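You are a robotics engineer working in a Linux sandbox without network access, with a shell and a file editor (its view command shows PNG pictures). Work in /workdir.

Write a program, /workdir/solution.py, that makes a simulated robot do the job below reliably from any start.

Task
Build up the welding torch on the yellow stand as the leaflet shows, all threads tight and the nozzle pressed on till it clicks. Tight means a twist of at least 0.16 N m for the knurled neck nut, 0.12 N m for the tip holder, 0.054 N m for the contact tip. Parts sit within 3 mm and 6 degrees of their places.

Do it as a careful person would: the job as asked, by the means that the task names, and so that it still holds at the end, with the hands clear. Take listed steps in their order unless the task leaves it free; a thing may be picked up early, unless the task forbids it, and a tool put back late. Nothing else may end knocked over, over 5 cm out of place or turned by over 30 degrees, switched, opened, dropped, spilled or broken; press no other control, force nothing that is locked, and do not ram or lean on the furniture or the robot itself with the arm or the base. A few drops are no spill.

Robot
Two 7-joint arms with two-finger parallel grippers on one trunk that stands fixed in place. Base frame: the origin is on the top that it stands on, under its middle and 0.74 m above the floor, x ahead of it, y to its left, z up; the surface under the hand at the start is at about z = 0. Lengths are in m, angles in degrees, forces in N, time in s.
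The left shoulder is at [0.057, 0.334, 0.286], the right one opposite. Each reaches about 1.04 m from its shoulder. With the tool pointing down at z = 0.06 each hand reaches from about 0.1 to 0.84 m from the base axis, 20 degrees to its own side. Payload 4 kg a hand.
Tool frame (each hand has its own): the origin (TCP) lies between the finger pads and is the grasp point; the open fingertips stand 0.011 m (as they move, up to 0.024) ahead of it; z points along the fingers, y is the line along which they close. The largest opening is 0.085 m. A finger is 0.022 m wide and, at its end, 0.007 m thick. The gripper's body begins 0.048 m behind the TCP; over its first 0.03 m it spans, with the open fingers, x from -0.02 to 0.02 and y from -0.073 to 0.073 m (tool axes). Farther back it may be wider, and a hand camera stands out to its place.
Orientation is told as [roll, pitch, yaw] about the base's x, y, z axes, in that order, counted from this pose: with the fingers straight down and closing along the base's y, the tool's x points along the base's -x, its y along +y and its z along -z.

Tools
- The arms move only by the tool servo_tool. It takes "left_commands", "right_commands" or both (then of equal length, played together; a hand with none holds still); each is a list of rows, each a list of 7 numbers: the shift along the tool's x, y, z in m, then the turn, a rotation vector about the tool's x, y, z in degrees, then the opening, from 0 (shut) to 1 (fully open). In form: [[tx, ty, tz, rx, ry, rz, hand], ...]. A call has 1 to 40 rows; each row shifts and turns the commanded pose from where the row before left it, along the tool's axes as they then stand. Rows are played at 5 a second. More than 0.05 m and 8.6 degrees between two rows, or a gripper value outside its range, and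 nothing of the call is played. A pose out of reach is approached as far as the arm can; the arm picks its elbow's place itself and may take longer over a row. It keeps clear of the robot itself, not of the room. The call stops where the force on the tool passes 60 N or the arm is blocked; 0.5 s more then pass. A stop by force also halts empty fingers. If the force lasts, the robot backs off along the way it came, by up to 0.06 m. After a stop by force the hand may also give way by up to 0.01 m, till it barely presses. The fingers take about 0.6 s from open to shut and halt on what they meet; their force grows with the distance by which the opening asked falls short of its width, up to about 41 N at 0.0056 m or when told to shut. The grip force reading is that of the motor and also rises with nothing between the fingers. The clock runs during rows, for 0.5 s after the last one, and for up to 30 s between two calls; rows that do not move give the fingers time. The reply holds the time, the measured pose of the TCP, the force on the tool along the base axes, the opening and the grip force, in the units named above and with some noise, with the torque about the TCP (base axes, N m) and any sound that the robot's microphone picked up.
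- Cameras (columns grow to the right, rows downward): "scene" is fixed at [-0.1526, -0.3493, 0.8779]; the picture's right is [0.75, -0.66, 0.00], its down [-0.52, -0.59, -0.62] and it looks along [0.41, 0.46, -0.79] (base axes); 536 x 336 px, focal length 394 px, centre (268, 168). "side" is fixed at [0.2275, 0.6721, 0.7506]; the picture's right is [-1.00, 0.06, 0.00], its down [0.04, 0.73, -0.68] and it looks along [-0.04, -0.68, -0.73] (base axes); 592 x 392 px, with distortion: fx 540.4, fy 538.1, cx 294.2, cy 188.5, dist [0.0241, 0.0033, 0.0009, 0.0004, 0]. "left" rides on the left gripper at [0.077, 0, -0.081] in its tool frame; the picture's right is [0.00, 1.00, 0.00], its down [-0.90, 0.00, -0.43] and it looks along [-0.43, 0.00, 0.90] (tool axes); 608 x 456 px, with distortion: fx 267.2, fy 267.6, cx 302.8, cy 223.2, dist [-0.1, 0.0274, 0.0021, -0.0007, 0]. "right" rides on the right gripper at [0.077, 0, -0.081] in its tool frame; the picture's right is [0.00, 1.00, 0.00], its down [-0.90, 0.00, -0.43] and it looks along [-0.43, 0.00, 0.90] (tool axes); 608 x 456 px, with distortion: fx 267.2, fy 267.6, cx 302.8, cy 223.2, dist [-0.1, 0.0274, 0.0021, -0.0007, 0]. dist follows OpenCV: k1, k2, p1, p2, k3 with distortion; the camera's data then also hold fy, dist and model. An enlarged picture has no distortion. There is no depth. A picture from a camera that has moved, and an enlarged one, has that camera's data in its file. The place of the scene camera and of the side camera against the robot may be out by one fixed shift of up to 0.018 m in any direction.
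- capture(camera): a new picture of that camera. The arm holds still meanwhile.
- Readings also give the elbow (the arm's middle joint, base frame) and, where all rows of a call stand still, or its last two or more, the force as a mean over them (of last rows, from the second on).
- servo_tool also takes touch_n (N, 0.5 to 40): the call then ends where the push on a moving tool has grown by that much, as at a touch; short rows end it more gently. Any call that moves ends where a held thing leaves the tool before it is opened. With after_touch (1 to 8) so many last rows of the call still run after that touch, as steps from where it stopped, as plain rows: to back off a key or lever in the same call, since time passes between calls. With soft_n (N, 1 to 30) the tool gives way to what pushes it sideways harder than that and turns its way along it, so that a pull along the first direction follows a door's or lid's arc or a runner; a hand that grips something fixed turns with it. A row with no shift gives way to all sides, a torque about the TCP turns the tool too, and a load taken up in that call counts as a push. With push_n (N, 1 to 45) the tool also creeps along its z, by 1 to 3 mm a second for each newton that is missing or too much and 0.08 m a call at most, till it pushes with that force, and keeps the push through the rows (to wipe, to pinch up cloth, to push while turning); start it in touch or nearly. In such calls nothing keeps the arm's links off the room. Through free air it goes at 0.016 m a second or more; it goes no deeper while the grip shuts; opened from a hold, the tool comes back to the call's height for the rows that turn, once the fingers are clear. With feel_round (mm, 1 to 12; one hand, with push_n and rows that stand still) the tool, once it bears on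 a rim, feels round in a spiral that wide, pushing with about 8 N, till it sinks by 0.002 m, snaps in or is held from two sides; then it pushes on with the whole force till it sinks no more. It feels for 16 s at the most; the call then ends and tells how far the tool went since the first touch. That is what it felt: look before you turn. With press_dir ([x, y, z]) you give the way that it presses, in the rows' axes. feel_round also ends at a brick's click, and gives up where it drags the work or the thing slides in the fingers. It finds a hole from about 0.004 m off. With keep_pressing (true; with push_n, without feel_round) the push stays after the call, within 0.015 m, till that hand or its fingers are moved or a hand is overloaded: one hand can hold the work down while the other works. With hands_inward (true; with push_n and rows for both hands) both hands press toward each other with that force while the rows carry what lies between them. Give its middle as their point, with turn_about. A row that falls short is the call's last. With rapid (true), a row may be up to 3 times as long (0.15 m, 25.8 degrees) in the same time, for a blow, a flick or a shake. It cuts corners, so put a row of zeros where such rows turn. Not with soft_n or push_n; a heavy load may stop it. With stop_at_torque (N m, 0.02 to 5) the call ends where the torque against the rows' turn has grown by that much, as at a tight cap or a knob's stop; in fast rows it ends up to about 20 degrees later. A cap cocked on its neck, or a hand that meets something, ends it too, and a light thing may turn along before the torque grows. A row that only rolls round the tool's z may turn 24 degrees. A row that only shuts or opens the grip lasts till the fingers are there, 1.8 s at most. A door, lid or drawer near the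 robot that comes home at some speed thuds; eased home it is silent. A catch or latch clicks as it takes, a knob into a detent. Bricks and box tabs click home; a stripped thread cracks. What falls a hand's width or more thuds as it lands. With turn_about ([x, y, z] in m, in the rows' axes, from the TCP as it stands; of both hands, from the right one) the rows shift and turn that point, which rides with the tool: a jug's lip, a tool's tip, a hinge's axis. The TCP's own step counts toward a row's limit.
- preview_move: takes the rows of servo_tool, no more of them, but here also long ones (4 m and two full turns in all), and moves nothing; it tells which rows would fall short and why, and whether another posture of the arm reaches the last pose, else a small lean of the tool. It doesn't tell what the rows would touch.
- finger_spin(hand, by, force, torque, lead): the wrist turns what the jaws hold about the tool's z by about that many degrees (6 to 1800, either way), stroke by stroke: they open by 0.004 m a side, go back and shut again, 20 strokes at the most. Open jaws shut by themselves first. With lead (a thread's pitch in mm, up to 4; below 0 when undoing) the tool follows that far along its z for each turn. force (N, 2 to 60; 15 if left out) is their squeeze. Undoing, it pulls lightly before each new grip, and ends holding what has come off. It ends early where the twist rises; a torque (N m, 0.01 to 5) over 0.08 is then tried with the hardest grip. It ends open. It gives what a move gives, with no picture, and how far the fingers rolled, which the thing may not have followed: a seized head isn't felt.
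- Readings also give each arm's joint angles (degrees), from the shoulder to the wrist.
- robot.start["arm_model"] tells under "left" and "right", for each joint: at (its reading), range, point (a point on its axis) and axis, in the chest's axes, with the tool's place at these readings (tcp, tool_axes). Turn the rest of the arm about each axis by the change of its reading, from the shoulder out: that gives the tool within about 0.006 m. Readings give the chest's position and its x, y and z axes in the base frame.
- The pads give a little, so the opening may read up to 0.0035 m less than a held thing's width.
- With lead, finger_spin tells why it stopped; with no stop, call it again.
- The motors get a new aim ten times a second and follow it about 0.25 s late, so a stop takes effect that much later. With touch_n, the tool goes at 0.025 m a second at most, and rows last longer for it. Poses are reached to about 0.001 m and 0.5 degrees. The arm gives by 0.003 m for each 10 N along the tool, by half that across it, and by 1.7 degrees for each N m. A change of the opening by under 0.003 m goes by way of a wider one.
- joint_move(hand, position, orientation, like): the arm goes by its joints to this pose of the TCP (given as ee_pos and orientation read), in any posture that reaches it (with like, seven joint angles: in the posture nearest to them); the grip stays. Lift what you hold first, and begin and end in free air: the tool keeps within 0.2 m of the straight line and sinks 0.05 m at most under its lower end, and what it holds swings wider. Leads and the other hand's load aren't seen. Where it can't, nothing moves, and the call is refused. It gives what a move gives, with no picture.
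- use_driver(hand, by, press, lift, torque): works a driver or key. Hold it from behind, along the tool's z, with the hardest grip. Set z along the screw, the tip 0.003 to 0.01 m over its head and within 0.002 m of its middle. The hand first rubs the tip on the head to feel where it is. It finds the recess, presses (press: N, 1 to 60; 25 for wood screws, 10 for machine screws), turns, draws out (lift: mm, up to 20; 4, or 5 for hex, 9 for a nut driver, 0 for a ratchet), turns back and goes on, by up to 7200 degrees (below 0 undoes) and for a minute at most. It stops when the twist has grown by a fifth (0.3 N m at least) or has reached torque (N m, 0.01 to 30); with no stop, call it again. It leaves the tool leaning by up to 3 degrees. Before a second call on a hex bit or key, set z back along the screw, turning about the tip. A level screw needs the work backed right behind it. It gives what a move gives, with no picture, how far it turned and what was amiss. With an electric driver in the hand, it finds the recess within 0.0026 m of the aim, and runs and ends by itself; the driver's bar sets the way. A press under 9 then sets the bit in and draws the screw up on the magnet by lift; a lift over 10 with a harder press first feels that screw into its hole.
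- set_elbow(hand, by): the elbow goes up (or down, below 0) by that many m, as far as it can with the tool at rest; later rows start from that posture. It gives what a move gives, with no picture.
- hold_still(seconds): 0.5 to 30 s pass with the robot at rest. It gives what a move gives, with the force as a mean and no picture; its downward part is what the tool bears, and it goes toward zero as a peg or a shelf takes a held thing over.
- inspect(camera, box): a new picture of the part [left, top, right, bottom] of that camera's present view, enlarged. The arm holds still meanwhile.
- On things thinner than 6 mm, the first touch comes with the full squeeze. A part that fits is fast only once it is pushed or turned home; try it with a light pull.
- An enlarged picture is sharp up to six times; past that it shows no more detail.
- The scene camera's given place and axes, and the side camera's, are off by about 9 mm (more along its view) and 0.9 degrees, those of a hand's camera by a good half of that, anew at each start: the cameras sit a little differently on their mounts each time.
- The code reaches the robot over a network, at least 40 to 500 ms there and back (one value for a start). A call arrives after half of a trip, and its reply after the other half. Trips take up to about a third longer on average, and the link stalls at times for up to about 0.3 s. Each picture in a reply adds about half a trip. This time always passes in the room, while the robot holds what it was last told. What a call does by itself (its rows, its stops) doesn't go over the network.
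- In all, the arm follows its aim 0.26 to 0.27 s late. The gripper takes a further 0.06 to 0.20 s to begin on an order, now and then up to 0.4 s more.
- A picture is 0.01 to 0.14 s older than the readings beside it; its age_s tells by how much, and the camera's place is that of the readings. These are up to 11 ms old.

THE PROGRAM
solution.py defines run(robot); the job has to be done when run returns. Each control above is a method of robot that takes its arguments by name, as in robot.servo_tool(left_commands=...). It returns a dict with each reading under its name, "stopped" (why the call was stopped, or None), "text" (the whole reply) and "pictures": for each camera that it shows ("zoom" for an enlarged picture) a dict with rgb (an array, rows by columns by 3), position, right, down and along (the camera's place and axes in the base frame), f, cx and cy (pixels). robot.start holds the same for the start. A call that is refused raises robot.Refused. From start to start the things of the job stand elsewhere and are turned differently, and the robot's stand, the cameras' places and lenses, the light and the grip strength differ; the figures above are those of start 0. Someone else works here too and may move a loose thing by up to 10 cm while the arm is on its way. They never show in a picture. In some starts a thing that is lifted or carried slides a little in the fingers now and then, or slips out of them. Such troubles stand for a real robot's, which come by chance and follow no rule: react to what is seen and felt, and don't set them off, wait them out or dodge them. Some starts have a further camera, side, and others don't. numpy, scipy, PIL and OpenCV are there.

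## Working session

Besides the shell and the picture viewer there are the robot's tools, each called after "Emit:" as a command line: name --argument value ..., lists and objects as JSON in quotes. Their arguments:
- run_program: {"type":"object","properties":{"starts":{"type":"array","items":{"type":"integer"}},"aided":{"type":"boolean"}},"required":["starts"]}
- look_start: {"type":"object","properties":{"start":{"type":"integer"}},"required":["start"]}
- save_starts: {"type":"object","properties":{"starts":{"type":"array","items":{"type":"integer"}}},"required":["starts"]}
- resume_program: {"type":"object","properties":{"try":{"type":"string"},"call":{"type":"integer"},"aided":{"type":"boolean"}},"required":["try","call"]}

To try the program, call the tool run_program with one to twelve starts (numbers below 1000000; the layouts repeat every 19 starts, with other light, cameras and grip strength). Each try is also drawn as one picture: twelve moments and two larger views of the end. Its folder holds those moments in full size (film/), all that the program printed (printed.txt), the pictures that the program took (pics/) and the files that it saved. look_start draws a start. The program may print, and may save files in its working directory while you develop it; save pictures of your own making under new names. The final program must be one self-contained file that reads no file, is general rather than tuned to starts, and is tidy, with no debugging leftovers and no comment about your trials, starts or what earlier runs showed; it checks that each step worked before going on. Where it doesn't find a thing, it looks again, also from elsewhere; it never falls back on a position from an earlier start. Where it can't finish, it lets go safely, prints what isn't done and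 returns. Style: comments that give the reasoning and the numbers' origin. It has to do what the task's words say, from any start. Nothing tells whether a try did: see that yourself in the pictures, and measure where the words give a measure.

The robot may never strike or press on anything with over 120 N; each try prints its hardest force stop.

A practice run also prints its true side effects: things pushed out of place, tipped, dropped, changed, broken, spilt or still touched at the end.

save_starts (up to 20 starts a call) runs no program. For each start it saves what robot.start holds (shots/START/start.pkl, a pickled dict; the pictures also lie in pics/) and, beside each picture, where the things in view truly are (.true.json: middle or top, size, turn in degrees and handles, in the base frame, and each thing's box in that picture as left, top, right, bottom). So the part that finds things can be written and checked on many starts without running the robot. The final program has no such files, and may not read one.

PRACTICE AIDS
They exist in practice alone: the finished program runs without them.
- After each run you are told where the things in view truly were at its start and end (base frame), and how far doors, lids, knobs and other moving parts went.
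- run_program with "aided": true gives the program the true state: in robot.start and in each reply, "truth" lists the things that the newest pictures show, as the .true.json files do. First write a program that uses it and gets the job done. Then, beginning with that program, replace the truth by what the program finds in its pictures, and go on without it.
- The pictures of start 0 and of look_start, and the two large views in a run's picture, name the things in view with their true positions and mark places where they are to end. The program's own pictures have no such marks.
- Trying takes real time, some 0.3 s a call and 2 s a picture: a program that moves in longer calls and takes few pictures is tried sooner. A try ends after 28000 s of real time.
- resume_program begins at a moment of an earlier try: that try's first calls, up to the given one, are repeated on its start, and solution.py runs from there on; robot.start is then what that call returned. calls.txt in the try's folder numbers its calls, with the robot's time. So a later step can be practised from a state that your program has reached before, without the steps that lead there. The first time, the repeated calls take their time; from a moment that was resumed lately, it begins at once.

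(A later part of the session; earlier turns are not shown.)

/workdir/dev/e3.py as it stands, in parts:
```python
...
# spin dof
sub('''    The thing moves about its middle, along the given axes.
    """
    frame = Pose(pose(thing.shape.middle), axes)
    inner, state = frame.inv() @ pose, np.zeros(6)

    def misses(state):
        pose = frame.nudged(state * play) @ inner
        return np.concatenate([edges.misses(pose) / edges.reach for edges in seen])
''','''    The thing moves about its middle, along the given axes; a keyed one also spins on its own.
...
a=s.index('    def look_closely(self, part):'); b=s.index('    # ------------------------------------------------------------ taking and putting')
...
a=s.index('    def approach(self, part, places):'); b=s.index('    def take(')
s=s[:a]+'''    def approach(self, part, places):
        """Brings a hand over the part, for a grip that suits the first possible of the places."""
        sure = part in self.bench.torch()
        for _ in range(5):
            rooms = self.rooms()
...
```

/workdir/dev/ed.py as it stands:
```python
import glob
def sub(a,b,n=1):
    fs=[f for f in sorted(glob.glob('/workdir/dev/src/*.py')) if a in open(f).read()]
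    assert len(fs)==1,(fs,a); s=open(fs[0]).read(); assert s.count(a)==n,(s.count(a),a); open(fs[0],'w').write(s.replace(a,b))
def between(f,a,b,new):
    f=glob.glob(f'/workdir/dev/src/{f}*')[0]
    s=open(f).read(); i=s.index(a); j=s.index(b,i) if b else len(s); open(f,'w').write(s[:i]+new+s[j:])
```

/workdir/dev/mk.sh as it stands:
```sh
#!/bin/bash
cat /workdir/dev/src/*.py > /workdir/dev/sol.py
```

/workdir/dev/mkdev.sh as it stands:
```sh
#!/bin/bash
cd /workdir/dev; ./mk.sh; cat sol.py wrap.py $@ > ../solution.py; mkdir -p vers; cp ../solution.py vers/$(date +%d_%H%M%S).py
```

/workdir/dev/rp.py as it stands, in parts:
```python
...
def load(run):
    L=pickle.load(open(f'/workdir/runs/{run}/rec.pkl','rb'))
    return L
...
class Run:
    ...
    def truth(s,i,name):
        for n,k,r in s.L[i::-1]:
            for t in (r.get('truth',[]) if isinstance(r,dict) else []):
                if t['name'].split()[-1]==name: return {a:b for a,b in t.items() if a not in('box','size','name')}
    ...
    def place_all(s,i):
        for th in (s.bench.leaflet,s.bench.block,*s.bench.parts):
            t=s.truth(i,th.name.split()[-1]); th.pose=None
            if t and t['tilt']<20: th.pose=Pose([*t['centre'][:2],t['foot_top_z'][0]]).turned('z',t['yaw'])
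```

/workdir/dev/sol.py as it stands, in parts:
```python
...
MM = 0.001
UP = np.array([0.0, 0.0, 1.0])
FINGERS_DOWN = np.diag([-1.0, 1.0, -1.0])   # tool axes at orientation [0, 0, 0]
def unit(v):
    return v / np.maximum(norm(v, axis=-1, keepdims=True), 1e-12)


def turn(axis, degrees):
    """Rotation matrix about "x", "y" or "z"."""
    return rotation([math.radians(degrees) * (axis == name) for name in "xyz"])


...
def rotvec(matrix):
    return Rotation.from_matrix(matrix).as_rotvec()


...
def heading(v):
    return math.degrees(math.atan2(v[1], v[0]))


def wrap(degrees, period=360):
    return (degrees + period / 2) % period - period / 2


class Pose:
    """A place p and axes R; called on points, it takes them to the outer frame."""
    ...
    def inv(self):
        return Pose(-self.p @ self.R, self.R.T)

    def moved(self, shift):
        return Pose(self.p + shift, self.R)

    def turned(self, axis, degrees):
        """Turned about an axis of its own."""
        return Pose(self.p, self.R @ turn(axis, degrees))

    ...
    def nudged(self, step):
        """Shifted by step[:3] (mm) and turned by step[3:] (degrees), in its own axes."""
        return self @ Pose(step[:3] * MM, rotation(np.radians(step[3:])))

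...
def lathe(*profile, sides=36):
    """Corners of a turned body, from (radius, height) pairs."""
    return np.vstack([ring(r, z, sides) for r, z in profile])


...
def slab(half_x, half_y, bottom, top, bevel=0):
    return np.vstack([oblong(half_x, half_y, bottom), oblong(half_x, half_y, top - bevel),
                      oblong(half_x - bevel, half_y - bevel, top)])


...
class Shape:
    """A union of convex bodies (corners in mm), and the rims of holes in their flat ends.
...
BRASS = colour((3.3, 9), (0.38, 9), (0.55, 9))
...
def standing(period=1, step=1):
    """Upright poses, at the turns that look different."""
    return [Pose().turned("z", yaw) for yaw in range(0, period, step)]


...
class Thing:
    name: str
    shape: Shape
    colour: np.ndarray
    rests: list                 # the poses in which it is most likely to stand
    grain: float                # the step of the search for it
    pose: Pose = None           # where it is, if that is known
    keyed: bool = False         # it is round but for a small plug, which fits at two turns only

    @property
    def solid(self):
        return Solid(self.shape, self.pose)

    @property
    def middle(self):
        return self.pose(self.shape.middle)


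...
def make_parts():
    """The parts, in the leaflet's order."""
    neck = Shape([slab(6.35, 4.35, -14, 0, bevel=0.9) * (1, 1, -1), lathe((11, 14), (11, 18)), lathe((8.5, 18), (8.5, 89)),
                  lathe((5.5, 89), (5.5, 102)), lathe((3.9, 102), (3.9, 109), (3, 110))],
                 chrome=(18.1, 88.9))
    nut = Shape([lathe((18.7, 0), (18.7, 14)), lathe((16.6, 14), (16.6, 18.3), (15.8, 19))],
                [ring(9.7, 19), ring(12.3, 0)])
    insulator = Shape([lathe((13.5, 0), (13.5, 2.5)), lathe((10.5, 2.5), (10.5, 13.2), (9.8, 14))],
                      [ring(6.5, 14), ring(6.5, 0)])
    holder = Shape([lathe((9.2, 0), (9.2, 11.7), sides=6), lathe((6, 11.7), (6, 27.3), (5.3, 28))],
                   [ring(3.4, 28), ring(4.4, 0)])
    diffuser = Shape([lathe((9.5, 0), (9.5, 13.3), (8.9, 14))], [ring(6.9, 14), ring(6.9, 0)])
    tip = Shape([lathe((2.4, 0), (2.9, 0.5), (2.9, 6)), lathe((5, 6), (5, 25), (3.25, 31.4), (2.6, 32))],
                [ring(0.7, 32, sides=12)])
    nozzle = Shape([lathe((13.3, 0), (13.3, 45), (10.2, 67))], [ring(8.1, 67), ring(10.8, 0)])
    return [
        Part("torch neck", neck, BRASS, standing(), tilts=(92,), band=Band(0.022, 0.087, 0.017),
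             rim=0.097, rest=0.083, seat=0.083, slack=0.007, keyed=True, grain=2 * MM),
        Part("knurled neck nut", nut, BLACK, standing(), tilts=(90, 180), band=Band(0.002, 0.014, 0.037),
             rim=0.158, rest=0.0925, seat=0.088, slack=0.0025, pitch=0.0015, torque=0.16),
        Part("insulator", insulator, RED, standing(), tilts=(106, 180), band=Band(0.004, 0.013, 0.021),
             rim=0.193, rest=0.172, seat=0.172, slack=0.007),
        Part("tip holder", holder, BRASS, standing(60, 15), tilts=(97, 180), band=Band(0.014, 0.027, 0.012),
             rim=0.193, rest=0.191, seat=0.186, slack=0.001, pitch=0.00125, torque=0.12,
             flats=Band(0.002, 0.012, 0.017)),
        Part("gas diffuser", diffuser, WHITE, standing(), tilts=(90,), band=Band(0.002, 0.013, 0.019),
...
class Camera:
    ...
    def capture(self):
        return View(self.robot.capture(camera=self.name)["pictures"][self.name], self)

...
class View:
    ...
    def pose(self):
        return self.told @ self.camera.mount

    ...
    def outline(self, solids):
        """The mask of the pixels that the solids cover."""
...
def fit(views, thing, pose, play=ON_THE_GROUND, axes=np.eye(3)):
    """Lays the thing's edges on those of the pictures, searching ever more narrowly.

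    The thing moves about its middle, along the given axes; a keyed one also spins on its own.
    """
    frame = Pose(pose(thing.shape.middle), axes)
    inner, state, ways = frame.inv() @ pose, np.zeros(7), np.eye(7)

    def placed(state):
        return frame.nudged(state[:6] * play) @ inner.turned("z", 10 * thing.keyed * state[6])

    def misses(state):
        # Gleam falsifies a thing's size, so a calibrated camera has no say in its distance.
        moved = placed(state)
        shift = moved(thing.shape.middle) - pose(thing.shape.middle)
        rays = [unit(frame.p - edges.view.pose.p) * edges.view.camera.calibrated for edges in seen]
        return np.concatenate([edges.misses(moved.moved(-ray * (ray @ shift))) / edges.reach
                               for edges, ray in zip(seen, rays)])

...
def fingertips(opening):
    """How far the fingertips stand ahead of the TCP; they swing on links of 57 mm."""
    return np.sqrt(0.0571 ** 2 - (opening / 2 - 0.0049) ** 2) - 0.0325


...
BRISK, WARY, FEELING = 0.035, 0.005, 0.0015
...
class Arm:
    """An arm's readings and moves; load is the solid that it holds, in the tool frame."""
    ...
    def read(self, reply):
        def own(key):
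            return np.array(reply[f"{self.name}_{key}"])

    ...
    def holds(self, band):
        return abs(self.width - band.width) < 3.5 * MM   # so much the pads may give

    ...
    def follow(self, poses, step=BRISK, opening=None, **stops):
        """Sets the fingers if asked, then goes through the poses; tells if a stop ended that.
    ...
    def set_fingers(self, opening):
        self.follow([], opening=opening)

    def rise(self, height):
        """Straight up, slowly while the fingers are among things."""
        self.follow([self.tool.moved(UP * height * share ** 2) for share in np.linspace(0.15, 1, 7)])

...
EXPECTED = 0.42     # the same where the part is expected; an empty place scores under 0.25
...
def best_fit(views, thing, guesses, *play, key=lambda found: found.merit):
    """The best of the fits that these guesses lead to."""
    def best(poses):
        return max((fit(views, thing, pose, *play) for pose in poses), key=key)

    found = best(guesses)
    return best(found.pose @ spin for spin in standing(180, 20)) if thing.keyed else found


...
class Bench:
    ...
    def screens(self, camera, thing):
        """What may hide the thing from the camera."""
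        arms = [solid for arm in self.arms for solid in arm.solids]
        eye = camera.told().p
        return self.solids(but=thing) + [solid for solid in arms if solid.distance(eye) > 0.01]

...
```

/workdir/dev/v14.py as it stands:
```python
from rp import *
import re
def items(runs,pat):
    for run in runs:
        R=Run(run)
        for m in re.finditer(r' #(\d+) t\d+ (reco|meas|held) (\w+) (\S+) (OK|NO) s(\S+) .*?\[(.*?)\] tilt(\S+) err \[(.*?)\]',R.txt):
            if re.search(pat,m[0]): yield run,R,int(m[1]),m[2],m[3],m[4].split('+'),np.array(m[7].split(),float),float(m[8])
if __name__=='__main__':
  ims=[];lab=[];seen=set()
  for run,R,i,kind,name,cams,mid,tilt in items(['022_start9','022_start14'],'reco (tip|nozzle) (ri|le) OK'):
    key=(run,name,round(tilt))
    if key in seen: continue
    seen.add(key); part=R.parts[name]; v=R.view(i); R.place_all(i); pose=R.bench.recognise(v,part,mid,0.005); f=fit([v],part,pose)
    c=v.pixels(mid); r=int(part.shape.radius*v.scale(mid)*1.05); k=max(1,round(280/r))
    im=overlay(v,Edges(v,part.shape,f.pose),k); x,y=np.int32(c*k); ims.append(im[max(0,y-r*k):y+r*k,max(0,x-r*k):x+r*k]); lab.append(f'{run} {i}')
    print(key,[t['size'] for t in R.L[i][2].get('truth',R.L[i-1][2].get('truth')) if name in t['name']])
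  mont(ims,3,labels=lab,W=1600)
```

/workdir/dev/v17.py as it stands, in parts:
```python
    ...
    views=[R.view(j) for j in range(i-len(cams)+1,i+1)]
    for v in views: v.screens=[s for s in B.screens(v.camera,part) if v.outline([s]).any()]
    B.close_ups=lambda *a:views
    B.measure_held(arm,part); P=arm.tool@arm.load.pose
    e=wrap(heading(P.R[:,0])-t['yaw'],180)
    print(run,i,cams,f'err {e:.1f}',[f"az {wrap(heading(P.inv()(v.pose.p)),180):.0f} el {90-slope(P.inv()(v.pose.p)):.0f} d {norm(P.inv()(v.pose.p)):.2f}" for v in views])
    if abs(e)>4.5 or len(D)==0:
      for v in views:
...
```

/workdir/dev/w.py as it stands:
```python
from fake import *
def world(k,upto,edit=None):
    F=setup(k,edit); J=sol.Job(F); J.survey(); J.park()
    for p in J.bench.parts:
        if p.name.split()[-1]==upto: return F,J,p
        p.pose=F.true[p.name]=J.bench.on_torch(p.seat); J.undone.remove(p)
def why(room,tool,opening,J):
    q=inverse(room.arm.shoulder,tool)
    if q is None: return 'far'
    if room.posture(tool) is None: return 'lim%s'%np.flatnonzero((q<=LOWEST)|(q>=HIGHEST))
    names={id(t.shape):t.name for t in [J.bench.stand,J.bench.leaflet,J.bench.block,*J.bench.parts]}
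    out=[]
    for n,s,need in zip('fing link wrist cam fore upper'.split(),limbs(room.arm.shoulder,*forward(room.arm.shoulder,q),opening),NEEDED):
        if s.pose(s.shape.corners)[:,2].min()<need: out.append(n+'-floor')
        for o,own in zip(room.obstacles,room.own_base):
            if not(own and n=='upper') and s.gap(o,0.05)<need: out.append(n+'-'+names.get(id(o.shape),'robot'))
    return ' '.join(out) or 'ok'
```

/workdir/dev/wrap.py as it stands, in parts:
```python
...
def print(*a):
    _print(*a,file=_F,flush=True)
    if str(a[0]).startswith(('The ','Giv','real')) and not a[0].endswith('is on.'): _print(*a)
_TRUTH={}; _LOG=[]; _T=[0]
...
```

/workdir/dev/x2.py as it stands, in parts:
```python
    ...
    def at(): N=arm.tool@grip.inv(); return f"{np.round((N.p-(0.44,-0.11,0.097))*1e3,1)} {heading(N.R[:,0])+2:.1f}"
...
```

View /workdir/dev/m.png

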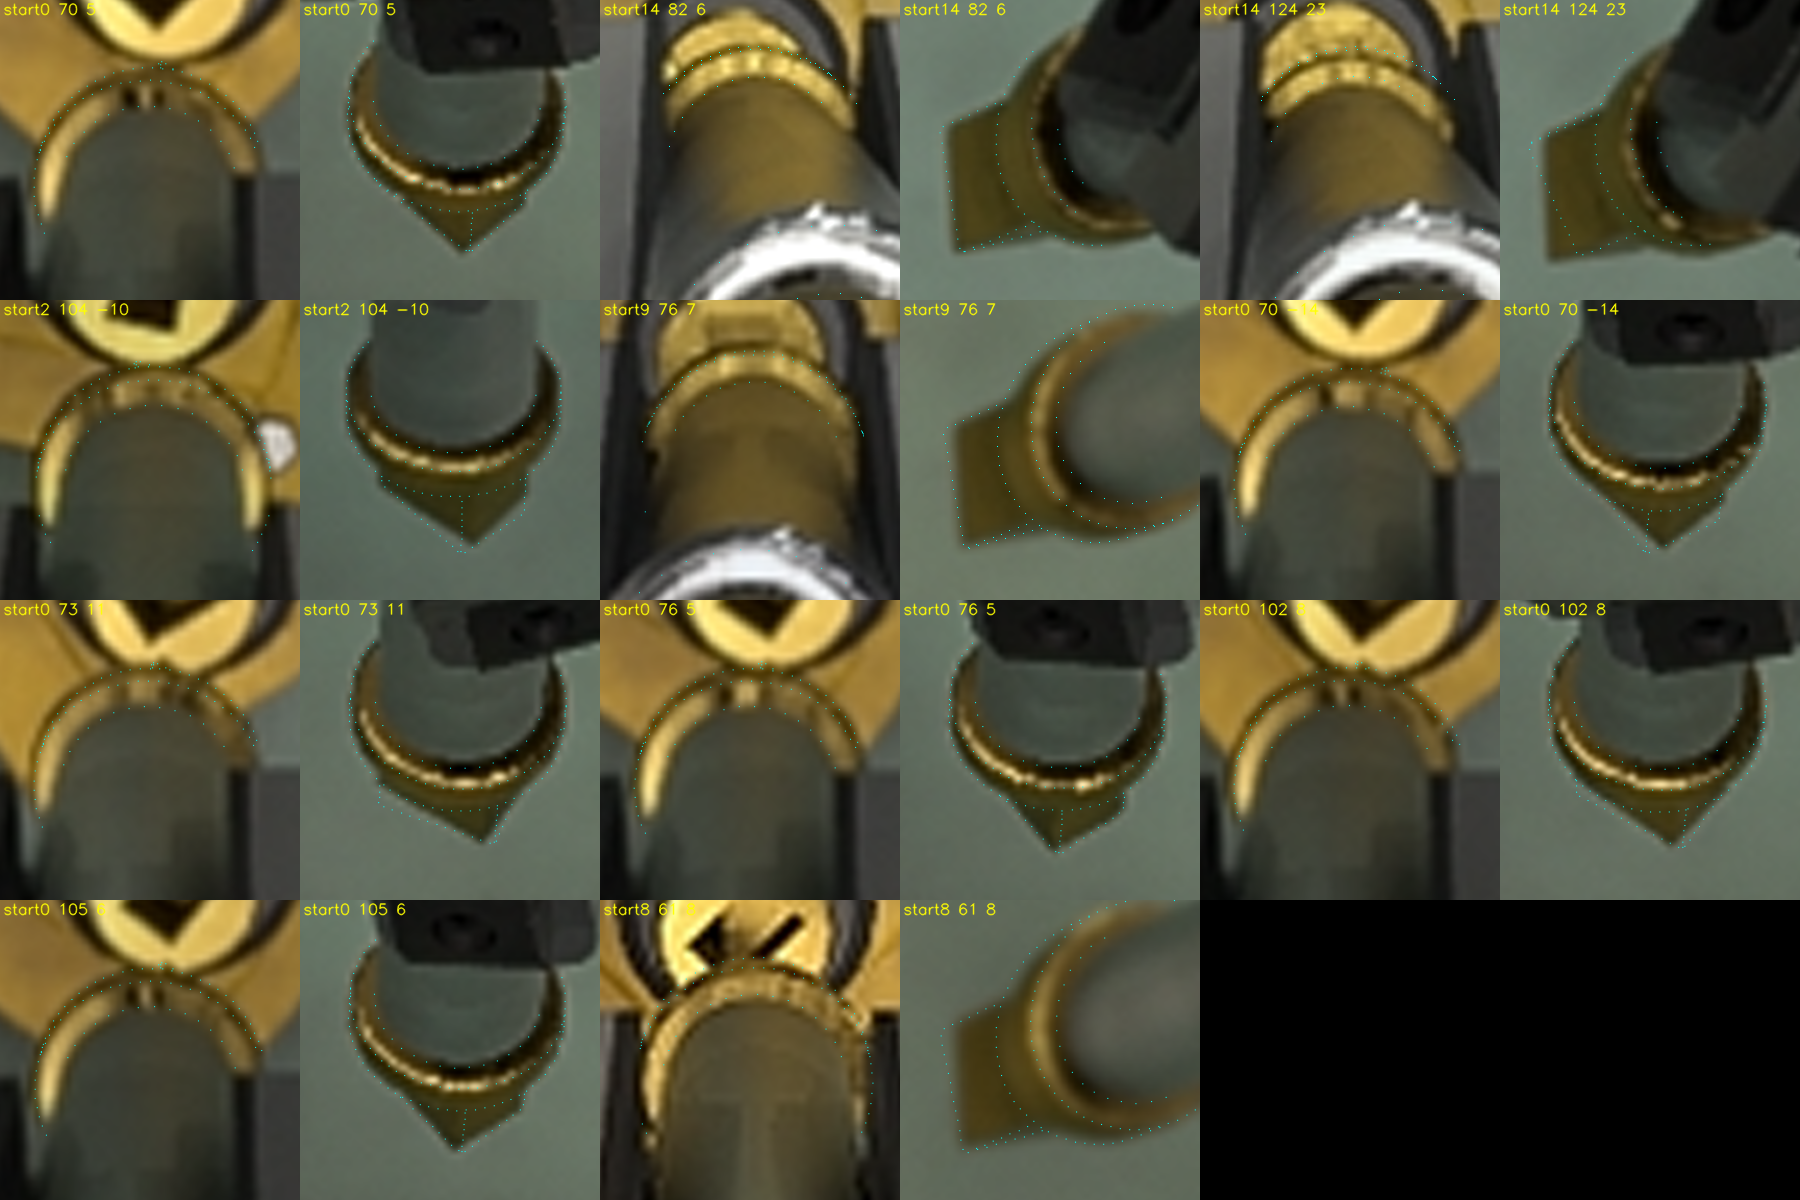

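```bash
cd /workdir/dev; export OMP_NUM_THREADS=1 OPENBLAS_NUM_THREADS=1; cp -r src src_bak_1945; cat > p1.py <<'E'
from ed import *
sub('''    The thing moves about its middle, along the given axes; a keyed one also spins on its own.
    """
    frame = Pose(pose(thing.shape.middle), axes)
    inner, state, ways = frame.inv() @ pose, np.zeros(7), np.eye(7)

    def placed(state):
        return frame.nudged(state[:6] * play) @ inner.turned("z", 10 * thing.keyed * state[6])
''','''    The thing moves about its middle, along the given axes.
    """
    frame = Pose(pose(thing.shape.middle), axes)
    inner, state, ways = frame.inv() @ pose, np.zeros(6), np.eye(6)

    def placed(state):
        return frame.nudged(state * play) @ inner
''')
sub('''    def best(poses):
        return max((fit(views, thing, pose, *play) for pose in poses), key=key)

    found = best(guesses)
    return best(found.pose @ spin for spin in standing(180, 20)) if thing.keyed else found
''','''    found = max((fit(views, thing, pose, *play) for pose in guesses), key=key)
    if thing.plug and found.form > EXPECTED / 2:
        # The plug is fitted by itself, or a small error of place would pass for a large turn.
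        view = min(views, key=lambda view: abs(unit(found.pose.inv()(view.pose.p))[2]))
        plugs = [fit([view], thing.plug, found.pose @ spin, (2, 2, 2, 0, 0, 20), found.pose.R)
                 for spin in thing.plug.rests]
        found.pose = Pose(found.pose.p, max(plugs, key=lambda plug: plug.form).pose.R)
    return found
''')
sub('''    keyed: bool = False         # it is round but for a small plug, which fits at two turns only
''','''    plug: "Thing" = None        # the only piece of it that is not round; it fits at two turns
''')
sub('''    neck = Shape([slab(6.35, 4.35, -14, 0, bevel=0.9) * (1, 1, -1), lathe((11, 14), (11, 18)), lathe((8.5, 18), (8.5, 89)),
                  lathe((5.5, 89), (5.5, 102)), lathe((3.9, 102), (3.9, 109), (3, 110))],
                 chrome=(18.1, 88.9))
''','''    foot = [slab(6.35, 4.35, -14, 0, bevel=0.9) * (1, 1, -1), lathe((11, 14), (11, 18))]
    plug = Thing("plug", Shape(foot + [lathe((8.5, 18), (8.5, 40))], spacing=0.5, chrome=(17.9, 41)),
                 BRASS, standing(180, 15), MM)
    neck = Shape(foot + [lathe((8.5, 18), (8.5, 89)), lathe((5.5, 89), (5.5, 102)),
                         lathe((3.9, 102), (3.9, 109), (3, 110))], chrome=(18.1, 88.9))
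''')
sub('keyed=True','plug=plug')
E
python p1.py; sed -i 's/\.keyed/.plug/g' src/*.py fake.py w.py; ./mk.sh; sed -i "s/print(run,i,cams,f'err {e:.1f}',/print(run,i,cams,f'err {e:.1f}','true',wrap(t['yaw']+2,90),/; s/for v in views:\n        c=/X/" v17.py; python - <<'E'
s=open('/workdir/dev/v17.py').read()
s=s.replace("      for v in views:\n        c=","      for v in views[1:]:\n        c=").replace("abs(e)>4.5","abs(e)>2.5")
open('/workdir/dev/v17.py','w').write(s)
E
python v17.py
```

```text
022_start0 70 ['le', 'sc'] err -2.3 true 2.0 ['az 39 el 71 d 0.18', 'az -45 el 56 d 0.86']
022_start14 82 ['ri', 'le'] err 2.2 true 2.0 ['az -0 el 82 d 0.16', 'az -77 el 48 d 0.59']
022_start14 124 ['ri', 'le'] err 3.0 true 0.0 ['az -2 el 82 d 0.16', 'az -76 el 48 d 0.59']
022_start2 78 ['ri', 'le'] err 0.0 true 5.0 ['az 12 el 69 d 0.18', 'az 88 el 49 d 0.58']
022_start2 104 ['ri', 'sc'] err 0.7 true 5.0 ['az 8 el 70 d 0.18', 'az -52 el 50 d 0.81']
022_start3 64 ['ri', 'si'] err -0.2 true 6.0 ['az 12 el 56 d 0.16', 'az -47 el 55 d 1.00']
022_start3 164 ['ri', 'si'] err 2.6 true 3.0 ['az 7 el 60 d 0.17', 'az -53 el 58 d 1.00']
022_start3 346 ['ri', 'si'] err -84.3 true -16.0 ['az 28 el 56 d 0.16', 'az -31 el 55 d 1.00']
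022_start5 60 ['ri', 'sc'] err -0.9 true 2.0 ['az 16 el 69 d 0.18', 'az -32 el 33 d 0.86']
022_start9 76 ['ri', 'le'] err 2.6 true 2.0 ['az -4 el 81 d 0.18', 'az -78 el 48 d 0.60']
024_start0 70 ['le', 'sc'] err 1.7 true 2.0 ['az 35 el 70 d 0.18', 'az -49 el 56 d 0.86']
024_start0 73 ['le', 'sc'] err 1.5 true 16.0 ['az 35 el 71 d 0.18', 'az -64 el 56 d 0.86']
024_start0 76 ['le', 'sc'] err -2.0 true -7.0 ['az 39 el 70 d 0.18', 'az -37 el 56 d 0.86']
024_start0 102 ['le', 'sc'] err 0.1 true 9.0 ['az 36 el 71 d 0.18', 'az -55 el 57 d 0.86']
024_start0 105 ['le', 'sc'] err -2.3 true -5.0 ['az 39 el 70 d 0.18', 'az -39 el 56 d 0.86']
024_start10 60 ['ri', 'le'] err -0.0 true 2.0 ['az 12 el 69 d 0.17', 'az -89 el 49 d 0.58']
024_start10 63 ['ri', 'le'] err 2.6 true -3.0 ['az 10 el 69 d 0.17', 'az -87 el 48 d 0.58']
024_start10 66 ['ri', 'le'] err 3.9 true -8.0 ['az 9 el 69 d 0.17', 'az -83 el 48 d 0.58']
024_start10 92 ['ri', 'sc'] err -1.8 true -10.0 ['az 14 el 69 d 0.17', 'az -37 el 39 d 1.25']
024_start10 95 ['ri', 'le'] err -0.7 true 5.0 ['az 13 el 69 d 0.17', 'az 89 el 48 d 0.58']
024_start10 150 ['ri', 'sc'] err -1.9 true -7.0 ['az 5 el 57 d 0.16', 'az -40 el 39 d 1.25']
024_start10 153 ['ri', 'le'] err -0.4 true 2.0 ['az 4 el 57 d 0.16', 'az -89 el 49 d 0.58']
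024_start10 156 ['ri', 'sc'] err -0.8 true -2.0 ['az 4 el 57 d 0.16', 'az -46 el 39 d 1.25']
024_start12 61 ['ri', 'sc'] err 1.2 true 2.0 ['az 89 el 49 d 0.16', 'az 37 el 37 d 0.96']
024_start3 63 ['ri', 'si'] err -0.8 true 5.0 ['az 14 el 56 d 0.16', 'az -45 el 56 d 0.99']
024_start3 66 ['ri', 'si'] err -2.5 true 1.0 ['az 16 el 56 d 0.16', 'az -40 el 55 d 0.99']
024_start5 60 ['ri', 'sc'] err -1.5 true 2.0 ['az 17 el 70 d 0.17', 'az -32 el 33 d 0.86']
024_start5 86 ['ri', 'sc'] err -1.4 true 3.0 ['az 16 el 69 d 0.17', 'az -33 el 33 d 0.85']
024_start8 61 ['ri', 'le'] err 3.4 true 2.0 ['az 42 el 75 d 0.18', 'az -78 el 48 d 0.59']
024_start8 91 ['ri', 'le'] err 4.4 true -1.0 ['az 41 el 74 d 0.18', 'az -77 el 47 d 0.59']
024_start8 94 ['ri', 'le'] err 2.6 true -3.0 ['az 42 el 74 d 0.18', 'az -72 el 48 d 0.59']
```

```bash
cd /workdir/dev; export OMP_NUM_THREADS=1 OPENBLAS_NUM_THREADS=1; cat > v18.py <<'E'
"""plug shape"""
from v14 import *
import os
runs=sorted(os.path.basename(os.path.dirname(p)) for p in glob.glob('/workdir/runs/02[24]*/rec.pkl'))
S=[]
for run,R,i,kind,name,cams,mid,tilt in items(runs,'(meas|held) neck'):
    R.at(i); part=R.parts[name]; t=R.truth(i,name)
    arm=min(R.arms.values(),key=lambda a:norm(a.tool.p-t['centre']))
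    if not arm.holds(part.band) or mid[2]<0.2: continue
    R.place_all(i); part.pose=None; B=R.bench
    true=Pose(t['centre']).turned('z',t['yaw'])@Pose(-part.shape.middle)
    v=R.view(i); v.screens=[s for s in B.screens(v.camera,part) if v.outline([s]).any()]; S.append((v,true))
for hx,hy,b in ((6.35,4.35,0.9),(6.35,4.35,0),(6,4,0),(6.2,4.2,0.3),(6.5,4.5,0)):
    foot = [slab(hx,hy, -14, 0, bevel=b) * (1, 1, -1), lathe((11, 14), (11, 18))]
    plug = Thing("plug", Shape(foot + [lathe((8.5, 18), (8.5, 40))], spacing=0.5, chrome=(17.9, 41)),BRASS, standing(180, 15), MM)
    F=[max((fit([v],plug,p.turned('z',7)@s,(2,2,2,0,0,20),p.R) for s in plug.rests),key=lambda f:f.form) for v,p in S]
    e=np.array([wrap(heading(f.pose.R[:,0])-heading(p.R[:,0]),180) for f,(v,p) in zip(F,S)])
    print(hx,hy,b,'form',np.mean([f.form for f in F]).round(3),'med',np.median(abs(e)).round(2),e.round().astype(int))
E
python v18.py
```

```text
6.35 4.35 0.9 form 0.791 med 1.77 [-2  2  3  0  1  0 76 -2 -1  2  2  1 -2  0 -2  0  3  4 -2  0 -2  0 -1  1 -1 -3 -2 -1  3  4  3]
6.35 4.35 0 form 0.79 med 1.67 [ 0  4  3  0  2  2 -2 -2 -2  4  2  1 -1  2 -2 -1  1  2 -2  0 -2 -1 -1  2  0 -3 -2 -2  2  2  2]
6 4 0 form 0.775 med 1.16 [ 0  1  1 -1  1  0 -4 -3 -1  1  2  1 -2  0 -2 -1  1  1 -2  0 -3 -1 -1  2 -1 -2 -2 -2  1 -1 -1]
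6.2 4.2 0.3 form 0.797 med 1.04 [ 0  1  1  0  1  0 -5 -1 -1  1  2  1 -2  0 -1 -1  2  2 -2  0 -2 -1 -1  1  0 -1 -1 -1  2  0  0]
6.5 4.5 0 form 0.783 med 2.1 [  0   7   4   0   2   1 -14  -2  -2   7   3   2  -1   3  -1  -2   1   2  -2   0  -3  -1  -1   2   0  -4  -2  -2   2   1   3]
```

```bash
cd /workdir/dev; sed -i 's/slab(6.35, 4.35, -14, 0, bevel=0.9)/slab(6.2, 4.2, -14, 0, bevel=0.3)/' src/20_things.py; cat > x2.py <<'E'
def _run(robot):
    robot.start=dict(robot.start); robot.start["pictures"]={"right":robot.capture(camera="right")["pictures"]["right"]}
    arm=Arm(robot,'right'); arm.opening=0
    grip=Pose((0.4405,-0.109,0.097)).turned('z',-13).inv()@arm.tool
    def push(n,soft,tag):
        a=arm.tool; arm.follow([a]*9,push_n=n,soft_n=soft,press_dir=(-a.R[2]).tolist())
        print('The',tag,n,soft,'shift',np.round((arm.tool.p-a.p)*1e3,1),'turn',np.degrees(rotvec(arm.tool.R@a.R.T)).round(1),arm.force,arm.torque,_T[0])
    N=Pose((0.44,-0.11,0.1)).turned('z',-1); arm.follow([arm.tool.moved(UP*0.003),N@grip],FEELING); push(7,1,'neck'); push(7,1,'neck')
    z=arm.tool.p[2]; arm.set_fingers(0.03); print('The opened',arm.tool.p[2]-z,_TRUTH['torch neck']); arm.rise(0.12); arm.set_fingers(0); R0=turn('z',heading(arm.tool.R[:,1])-90)@FINGERS_DOWN
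    for lean in (0,30,60):
        R=R0@turn('y',lean); corner=min((R@(x,0,fingertips(0)) for x in (-0.011,0.011)),key=lambda p:p[2])
        T=Pose(np.array([0.44,-0.11,0.195])-corner,R)
        arm.follow([T.moved(UP*0.04)])
        for n,soft in ((7,1),(7,2),(12,1),(12,3),(20,1)):
            arm.follow([arm.tool.moved(UP*0.005),T.moved(UP*0.004),T],WARY); push(n,soft,f'lean {lean}')
        arm.rise(0.04)
E
./mkdev.sh x2.py
```

```text
(no output)
```

Emit:
resume_program --try "024_start10" --call 70 --aided true

```text
start 10: the program ran to its end; ended at 235 s after 43 calls; force stops 0; side effects: none; picture: runs/027_start10/film.png
truly, at the start (base frame, m): torch neck middle [0.713, -0.175, 0.065], turned -9.0 degrees; insulator middle [0.052, -0.091, 0.007], turned -121.0 degrees; gas diffuser middle [0.537, -0.067, 0.007], turned 106.0 degrees; knurled neck nut middle [0.154, -0.213, 0.01], turned 23.0 degrees; tip holder middle [0.757, -0.251, 0.014], turned -90.0 degrees; contact tip middle [0.512, -0.051, 0.005], turned -127.0 degrees; gas nozzle middle [0.247, -0.094, 0.034], turned 162.0 degrees; leaflet middle [0.422, 0.238, 0.133], turned -17.0 degrees; nylon block middle [0.684, -0.17, 0.012], turned -9.0 degrees
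truly, at the end (base frame, m): torch neck middle [0.44, -0.11, 0.138], turned 0.0 degrees; insulator middle [0.052, -0.091, 0.007], turned -121.0 degrees; gas diffuser middle [0.537, -0.067, 0.007], turned 106.0 degrees; knurled neck nut middle [0.154, -0.213, 0.01], turned 23.0 degrees; tip holder middle [0.757, -0.251, 0.014], turned -90.0 degrees; contact tip middle [0.512, -0.051, 0.005], turned -127.0 degrees; gas nozzle middle [0.247, -0.094, 0.034], turned 162.0 degrees; nylon block middle [0.684, -0.17, 0.012], turned -9.0 degrees; leaflet middle [0.422, 0.238, 0.133], turned -17.0 degrees
The opened 0.0 {'name': 'torch neck', 'centre': [0.44, -0.11, 0.138], 'size': [0.022, 0.022, 0.11], 'yaw': 0.0, 'tilt': 0, 'foot_top_z': [0.083, 0.193]}
real 103 cpu 0 sim 235.3 calls 44
```

```bash
cd /workdir/runs/027_start10; grep -v "^   #" log.txt | cut -c1-250
```

```text
The neck 7 1 shift [  0.2   0.3 -16.9] turn [ 0.  -0.2  0. ] [0.1 0.  5.5] [-0.04 -0.01 -0.01] 153.8
The neck 7 1 shift [ 0.   0.  -0.1] turn [0. 0. 0.] [-0.6 -0.2  7.4] [-0.06  0.    0.03] 156.5
The opened 0.0 {'name': 'torch neck', 'centre': [0.44, -0.11, 0.138], 'size': [0.022, 0.022, 0.11], 'yaw': 0.0, 'tilt': 0, 'foot_top_z': [0.083, 0.193]}
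The lean 0 7 1 shift [ 0.1  0.1 -3.2] turn [ 0.1 -0.1  0. ] [-0.8 -0.3  6.4] [-0.05  0.07  0.02] 169.4
The lean 0 7 2 shift [ 0.2  0.3 -0.1] turn [0. 0. 0.] [-0.9 -0.1  6.6] [-0.05  0.06 -0.04] 173.8
The lean 0 12 1 shift [ 0.3  0.  -0.3] turn [0.1 0.8 0.1] [-1.6 -0.8 11.5] [ 0.02  0.14 -0.01] 178.2
The lean 0 12 3 shift [0. 0. 0.] turn [0.1 0.  0. ] [-0.5 -0.9 11.1] [-0.09  0.16 -0.07] 182.7
The lean 0 20 1 shift [ 0.6  0.2 -0.3] turn [-0.5  1.3 -0.1] [ 0.9  1.8 20.4] [-0.07  0.16  0.03] 187.1
The lean 30 7 1 shift [ 0.5  0.7 -2.7] turn [ 0.2 -0.3 -0.1] [-0.3 -1.   8. ] [-0.02  0.   -0.05] 197.2
The lean 30 7 2 shift [0.2 0.7 0. ] turn [ 0.1 -0.2  0.2] [-0.2 -0.3  6.2] [ 0.03 -0.01  0.01] 201.6
The lean 30 12 1 shift [0.8 0.7 0.2] turn [ 0.4 -0.3  0. ] [-1.1 -1.5 12.5] [ 0.   -0.03  0.02] 206.1
The lean 30 12 3 shift [ 0.3  0.3 -0.1] turn [ 0.1 -0.4 -0.4] [-0.5 -1.3 13.9] [-0.02 -0.03  0.01] 210.5
The lean 30 20 1 shift [-0.2 -0.3 -0.1] turn [ 0.6 -0.4  0.1] [-1.7 -0.5 19.3] [ 0.01  0.   -0.11] 214.9
The lean 60 7 1 shift [ 0.   1.7 -6.1] turn [-0.   0.1  0.3] [0.3 0.1 0.5] [ 0.01 -0.03  0.01] 223.3
The lean 60 7 2 shift [ 1.1  0.2 -4.3] turn [-0.4  0.3 -0.5] [-0.2  0.2 -0.9] [ 0.02 -0.02 -0.03] 225.9
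The lean 60 12 1 shift [ 1.3  1.6 -4.6] turn [0. 0. 0.] [-0.9 -0.3 -0.5] [ 0.   -0.01 -0.02] 228.5
The lean 60 12 3 shift [ 0.4  1.  -5. ] turn [0.1 0.  0.1] [-0.5  0.5  1.1] [-0.02  0.01  0.02] 230.8
The lean 60 20 1 shift [ 0.8  1.8 -4.7] turn [-0.4  0.1 -0.3] [ 1.1 -0.4 -0.2] [-0.02  0.01 -0.02] 233.0
real 103 cpu 0 sim 235.3 calls 44
```

```bash
cd /workdir/dev; python - <<'E'
import pickle
L=pickle.load(open('/workdir/runs/027_start10/rec.pkl','rb'))
for n,k,r in L[-14:-8]:
    print(r['time'],r['right_ee_pos'],r['right_orientation'],r['right_joint angles'],r['stopped'],[l[:200] for l in r['text'].split('\n') if not l.startswith(('left_','right_','chest','time'))])
E
cd /workdir/runs; grep -v "reco .* NO" 024_start0/log.txt | awk '/^The gas diffuser is on/{p=1} p' | cut -c1-170 | head -30;  grep -v "reco .* NO" 024_start3/log.txt | awk '/^The gas diffuser is on/{p=1} p' | cut -c1-170 | head -40
```

```text
214.9 [0.4371, -0.1113, 0.2189] [-0.3, 30.3, -165.5] [36.4, 8.2, -1.7, 125.2, 33.0, 21.5, -51.6] None ["right joints allow a turn about the tool's z of: [220.0, -260.0]"]
217.2 [0.4354, -0.1134, 0.2484] [0.1, 29.5, -165.3] [33.9, 5.2, -4.3, 121.4, 25.5, 28.4, -43.3] None ["right joints allow a turn about the tool's z of: [140.0, -260.0]"]
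220.4 [0.4267, -0.1124, 0.2561] [0.0, 56.5, -165.6] [20.2, 8.5, -35.7, 144.8, 117.9, 42.3, -146.7] None ['right hand out of reach, approached as far as the arm can: row 4 (row 4: joint 4 at its end (1 is at the shoulder); short by 0.001 m and 3.0 degrees)', "right joints allow a turn about the tool's z of: [30.0, -320.0]"]
221.9 [0.4265, -0.1143, 0.2555] [0.1, 56.9, -165.7] [-0.2, 14.6, -61.3, 145.0, 114.9, 51.4, -142.7] None ['right hand out of reach, approached as far as the arm can: row 4 (row 4: joint 4 at its end (1 is at the shoulder); short by 0.004 m and 0.0 degrees)', "right joints allow a turn about the tool's z of: [40.0, -320.0]"]
223.3 [0.4265, -0.1126, 0.2494] [0.1, 56.8, -165.4] [1.4, 16.6, -60.7, 145.4, 115.5, 53.5, -143.6] None ['right hand out of reach, approached as far as the arm can: row 3 (row 3: joint 4 at its end (1 is at the shoulder); short by 0.0 m and 0.0 degrees)', "right joints allow a turn about the tool's z of: [40.0, -310.0]"]
224.8 [0.4264, -0.1118, 0.2524] [-0.2, 57.0, -165.7] [-8.7, 34.1, -86.2, 145.0, 108.6, 76.0, -134.4] None ['right hand out of reach, approached as far as the arm can: row 3 (row 3: joint 4 at its end (1 is at the shoulder); short by 0.003 m and 0.0 degrees)', "right joints allow a turn about the tool's z of: [40.0, -310.0]"]
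The gas diffuser is on.
PLAN contact tip right lean 10 [0.1737 0.2839 0.0372] q [ 85.  48.  96. -40.  16. 130.]
 #300 t834 reco nozzle ri OK s0.70 sh1.00 c0.66 alt0.41 [0.2063 0.286  0.0335] tilt0.0 err [ 0.3  0.  -0.5] T0 0.2s
 #306 t869 reco nozzle ri OK s0.78 sh1.00 c0.68 alt0.41 [0.2064 0.2863 0.0335] tilt0.0 err [ 0.4  0.3 -0.5] T0 0.2s
 #313 t890 reco nozzle le OK s0.90 sh1.00 c0.83 alt0.42 [0.2065 0.2858 0.0335] tilt0.0 err [ 0.5 -0.2 -0.5] T0 0.3s
 #314 t890 reco tip le OK s0.81 sh0.41 c0.91 alt0.13 [0.18   0.2956 0.005 ] tilt90.0 err [-11.  371.6 -21. ] T0 0.2s
PLAN contact tip NONE
PLAN gas nozzle right lean -10 [0.2075 0.2857 0.0296] q [72. 61. 59. 11. 63. 74.]
PLAN gas nozzle right lean -10 [0.2075 0.2857 0.0296] q [72. 61. 59. 11. 63. 74.]
 #321 t941 reco nozzle ri OK s0.73 sh1.00 c0.82 alt0.39 [0.206  0.2863 0.0335] tilt0.0 err [ 0.   0.3 -0.5] T0 0.3s
 #327 t958 held nozzle ri OK s0.60 sh0.79 c0.67 alt0.00 [0.3107 0.2099 0.1266] tilt0.3 err [-0.3 -0.1  0.6] T0 0.2s
   #330 t968 servo r [0.3101, 0.2092, 0.0294] F [0.1, -0.1, 0.1] T [0.01, 0.01, -0.02] w 0.0268 row 9: TOUCH
 #352 t1020 reco block ri OK s0.82 sh1.00 c0.90 alt0.00 [ 0.2688 -0.2921  0.012 ] tilt0.0 err [-0.2 -1.1  0. ] T0 0.4s
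 #355 t1020 reco tip le OK s0.74 sh0.56 c0.30 alt0.56 [ 0.1912 -0.0762  0.0256] tilt0.0 err [ 0.2 -0.2 -0.4] T0 4.6s
PLAN contact tip left lean -20 [ 0.19   -0.0914  0.0495] q [-77.  49.  86.   7.  64.  14.]
 #358 t1044 reco tip le OK s0.70 sh1.00 c0.72 alt0.42 [ 0.1915 -0.0754  0.0256] tilt0.0 err [ 0.5  0.6 -0.4] T0 0.2s
PLAN contact tip left lean -20 [ 0.1909 -0.0906  0.0495] q [-76.  49.  86.   6.  65.  12.]
 #360 t1051 reco tip le OK s0.69 sh1.00 c0.72 alt0.50 [ 0.1915 -0.0753  0.0256] tilt0.0 err [ 0.5  0.7 -0.4] T0 0.2s
PLAN contact tip left lean -20 [ 0.192  -0.0905  0.0495] q [-76.  49.  85.   5.  65.  10.]
 #362 t1074 reco tip le OK s0.69 sh1.00 c0.74 alt0.42 [ 0.1916 -0.0755  0.0256] tilt0.0 err [ 0.6  0.5 -0.4] T0 0.2s
 #368 t1090 held tip le OK s0.65 sh0.84 c0.62 alt0.00 [ 0.1903 -0.0397  0.2583] tilt0.3 err [-0.7  0.3  0.3] T1 0.3s
   #372 t1098 servo l [0.205, -0.0474, 0.2537] F [-0.4, 0.8, 0.0] T [0.02, 0.0, 0.0] w 0.0101 row 6: TOUCH
   #374 t1102 servo l [0.205, -0.0442, 0.2517] F [0.2, 0.2, 0.6] T [-0.01, 0.05, 0.01] w 0.0101 row 6: TOUCH
 #378 t1106 meas tip le+sc OK s0.79 sh0.90 c0.86 alt0.00 [ 0.1901 -0.0401  0.228 ] tilt0.2 err [ 0.1 -0.1  0. ] T0 0.8s
STROKES right lean 0 z 0.2446 arc 285
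The contact tip holds a twist of 0.10 N m.
 #418 t1266 meas tip ri+sc OK s0.82 sh0.82 c0.81 alt0.00 [ 0.1902 -0.0398  0.2231] tilt2.0 err [ 0.2  0.2 -0.9] T0 0.6s
The contact tip is on.
PLAN gas nozzle right lean 0 [0.31   0.2105 0.0311] q [  65.   55.   72.    0.   53. -133.]
 #420 t1277 reco nozzle ri OK s0.83 sh1.00 c0.81 alt0.42 [0.3092 0.2103 0.0335] tilt0.0 err [-0.8  0.3 -0.5] T0 0.2s
The gas diffuser is on.
PLAN contact tip right lean -10 [ 0.2571 -0.5465  0.0341] q [-50.  34. 126.   5.  30.   9.]
 #276 t672 reco block ri OK s0.87 sh0.51 c0.55 alt0.00 [ 0.2876 -0.4324  0.012 ] tilt0.0 err [ 0.6  0.6 -0. ] T0 0.1s
 #277 t672 reco tip ri OK s0.80 sh1.00 c0.88 alt0.36 [ 0.2551 -0.5419  0.016 ] tilt0.0 err [0.1 0.1 0. ] T0 0.3s
   #283 t691 servo r [0.3006, -0.2171, 0.2557] F [-0.5, -0.2, 0.2] T [-0.01, -0.03, -0.03] w 0.0 heard: thud row 11: the held thing left the tool
The contact tip: it slipped out of the fingers.
 #286 t695 meas tip si NO s0.16 sh0.90 c0.15 alt0.00 [ 0.1898 -0.1401  0.2255] tilt0.5 err [-135.2  158.9  220.5] T90 0.5s
 #290 t706 meas tip si NO s0.16 sh0.89 c0.14 alt0.00 [ 0.1899 -0.1402  0.2262] tilt0.9 err [-135.1  158.8  221.2] T90 0.4s
 #291 t706 meas tip si NO s0.16 sh0.90 c0.13 alt0.00 [ 0.1898 -0.1402  0.2257] tilt0.6 err [-135.2  158.8  220.7] T90 0.5s
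 #292 t706 meas diffuser si OK s0.85 sh0.97 c0.29 alt0.00 [ 0.1909 -0.1397  0.2059] tilt1.4 err [0.9 0.3 0.9] T0 0.5s
 #298 t715 reco block ri OK s0.87 sh1.00 c0.87 alt0.00 [ 0.287  -0.4344  0.012 ] tilt0.0 err [-0.  -1.4 -0. ] T0 0.4s
 #299 t715 reco tip ri OK s0.65 sh1.00 c0.77 alt0.45 [ 0.3257 -0.2997  0.005 ] tilt90.0 err [ 0.7 -0.7  0. ] T90 0.5s
PLAN contact tip right lean 50 [ 0.3276 -0.3088  0.0274] q [-29.  47. 124.  42.  46.   9.]
 #302 t726 reco tip ri OK s0.72 sh1.00 c0.87 alt0.26 [ 0.3258 -0.2999  0.005 ] tilt90.0 err [ 0.8 -0.9  0. ] T90 0.3s
PLAN contact tip left lean 90 [ 0.3262 -0.3029  0.0261] q [-67.  68.  42.  -0.  70.  15.]
 #307 t749 reco tip le OK s0.74 sh1.00 c0.93 alt0.50 [ 0.325 -0.299  0.005] tilt90.0 err [-0.  0.  0.] T90 0.2s
   #312 t761 servo l [0.294, -0.2268, 0.3399] F [-0.2, 0.8, 2.9] T [-0.01, 0.03, -0.01] w 0.0 heard: thud row 13: the held thing left the tool
The contact tip: it slipped out of the fingers.
 #314 t762 meas tip si NO s0.16 sh0.90 c0.14 alt0.00 [ 0.19   -0.1403  0.2259] tilt0.5 err [-112.    40.7  220.9] T90 0.4s
 #318 t773 meas tip si NO s0.15 sh0.90 c0.14 alt0.00 [ 0.1899 -0.1402  0.2258] tilt0.4 err [-112.1   40.8  220.8] T90 0.4s
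 #319 t773 meas tip si NO s0.15 sh0.90 c0.13 alt0.00 [ 0.1898 -0.1402  0.2257] tilt0.6 err [-112.2   40.8  220.7] T90 0.5s
 #320 t773 meas diffuser si OK s0.85 sh0.97 c0.29 alt0.00 [ 0.1909 -0.1397  0.2059] tilt1.5 err [0.9 0.3 0.9] T0 0.4s
 #326 t782 reco block ri OK s0.86 sh1.00 c0.87 alt0.00 [ 0.2883 -0.4342  0.012 ] tilt0.0 err [ 1.3 -1.2 -0. ] T0 0.4s
 #327 t782 reco tip ri OK s0.64 sh1.00 c0.76 alt0.45 [ 0.303  -0.1809  0.005 ] tilt90.0 err [1.  0.1 0. ] T90 0.5s
PLAN contact tip right lean -100 [ 0.3035 -0.186   0.0276] q [ 40.  33. 132. -23.  22. -34.]
 #330 t794 reco tip ri OK s0.64 sh1.00 c0.92 alt0.49 [ 0.3023 -0.1805  0.005 ] tilt90.0 err [0.3 0.5 0. ] T90 0.2s
 #338 t813 held tip ri+si OK s0.68 sh0.93 c0.63 alt0.00 [ 0.1905 -0.1401  0.2596] tilt0.2 err [ 0.5 -0.1  0.6] T0 0.9s
   #342 t820 servo r [0.1977, -0.1607, 0.2347] F [-0.2, 0.0, 0.5] T [0.0, 0.01, -0.03] w 0.0101 row 6: TOUCH
   #344 t823 servo r [0.201, -0.1594, 0.2328] F [0.6, 0.6, 0.4] T [0.0, 0.02, -0.01] w 0.0101 row 5: TOUCH
 #348 t827 meas tip ri+si OK s0.79 sh0.62 c0.70 alt0.00 [ 0.1903 -0.1402  0.2281] tilt1.5 err [ 0.3 -0.2  0.1] T0 0.9s
STROKES right lean 0 z 0.2446 arc 285
   #376 t962 servo r [0.19, -0.14, 0.2406] F [0.5, 0.3, 0.1] T [0.01, 0.01, 0.0] w 0.0101 row 11: the torque grew by the amount asked
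The contact tip holds a twist of 0.07 N m.
 #391 t980 meas tip ri+si OK s0.77 sh0.90 c0.85 alt0.00 [ 0.1902 -0.1402  0.2244] tilt0.9 err [ 0.2 -0.2  0.4] T0 0.8s
The contact tip is on.
PLAN gas nozzle right lean 0 [ 0.3579 -0.0444  0.03  ] q [  44.   38.  113.    0.   29. -131.]
 #393 t991 reco nozzle ri OK s0.78 sh1.00 c0.83 alt0.39 [ 0.3564 -0.0439  0.0335] tilt0.0 err [-0.6  0.1 -0.5] T0 0.2s
   #397 t1002 servo r [0.3564, -0.0438, 0.1222] F [-0.6, -0.1, 0.8] T [0.0, -0.03, 0.02] w 0.0002 row 8: the held thing left the tool
The gas nozzle: it slipped out of the fingers.
 #403 t1018 meas nozzle si NO s0.18 sh1.00 c0.18 alt0.00 [ 0.1893 -0.1397  0.2125] tilt1.2 err [-171.7 -108.7  178.5] T0 0.3s
```

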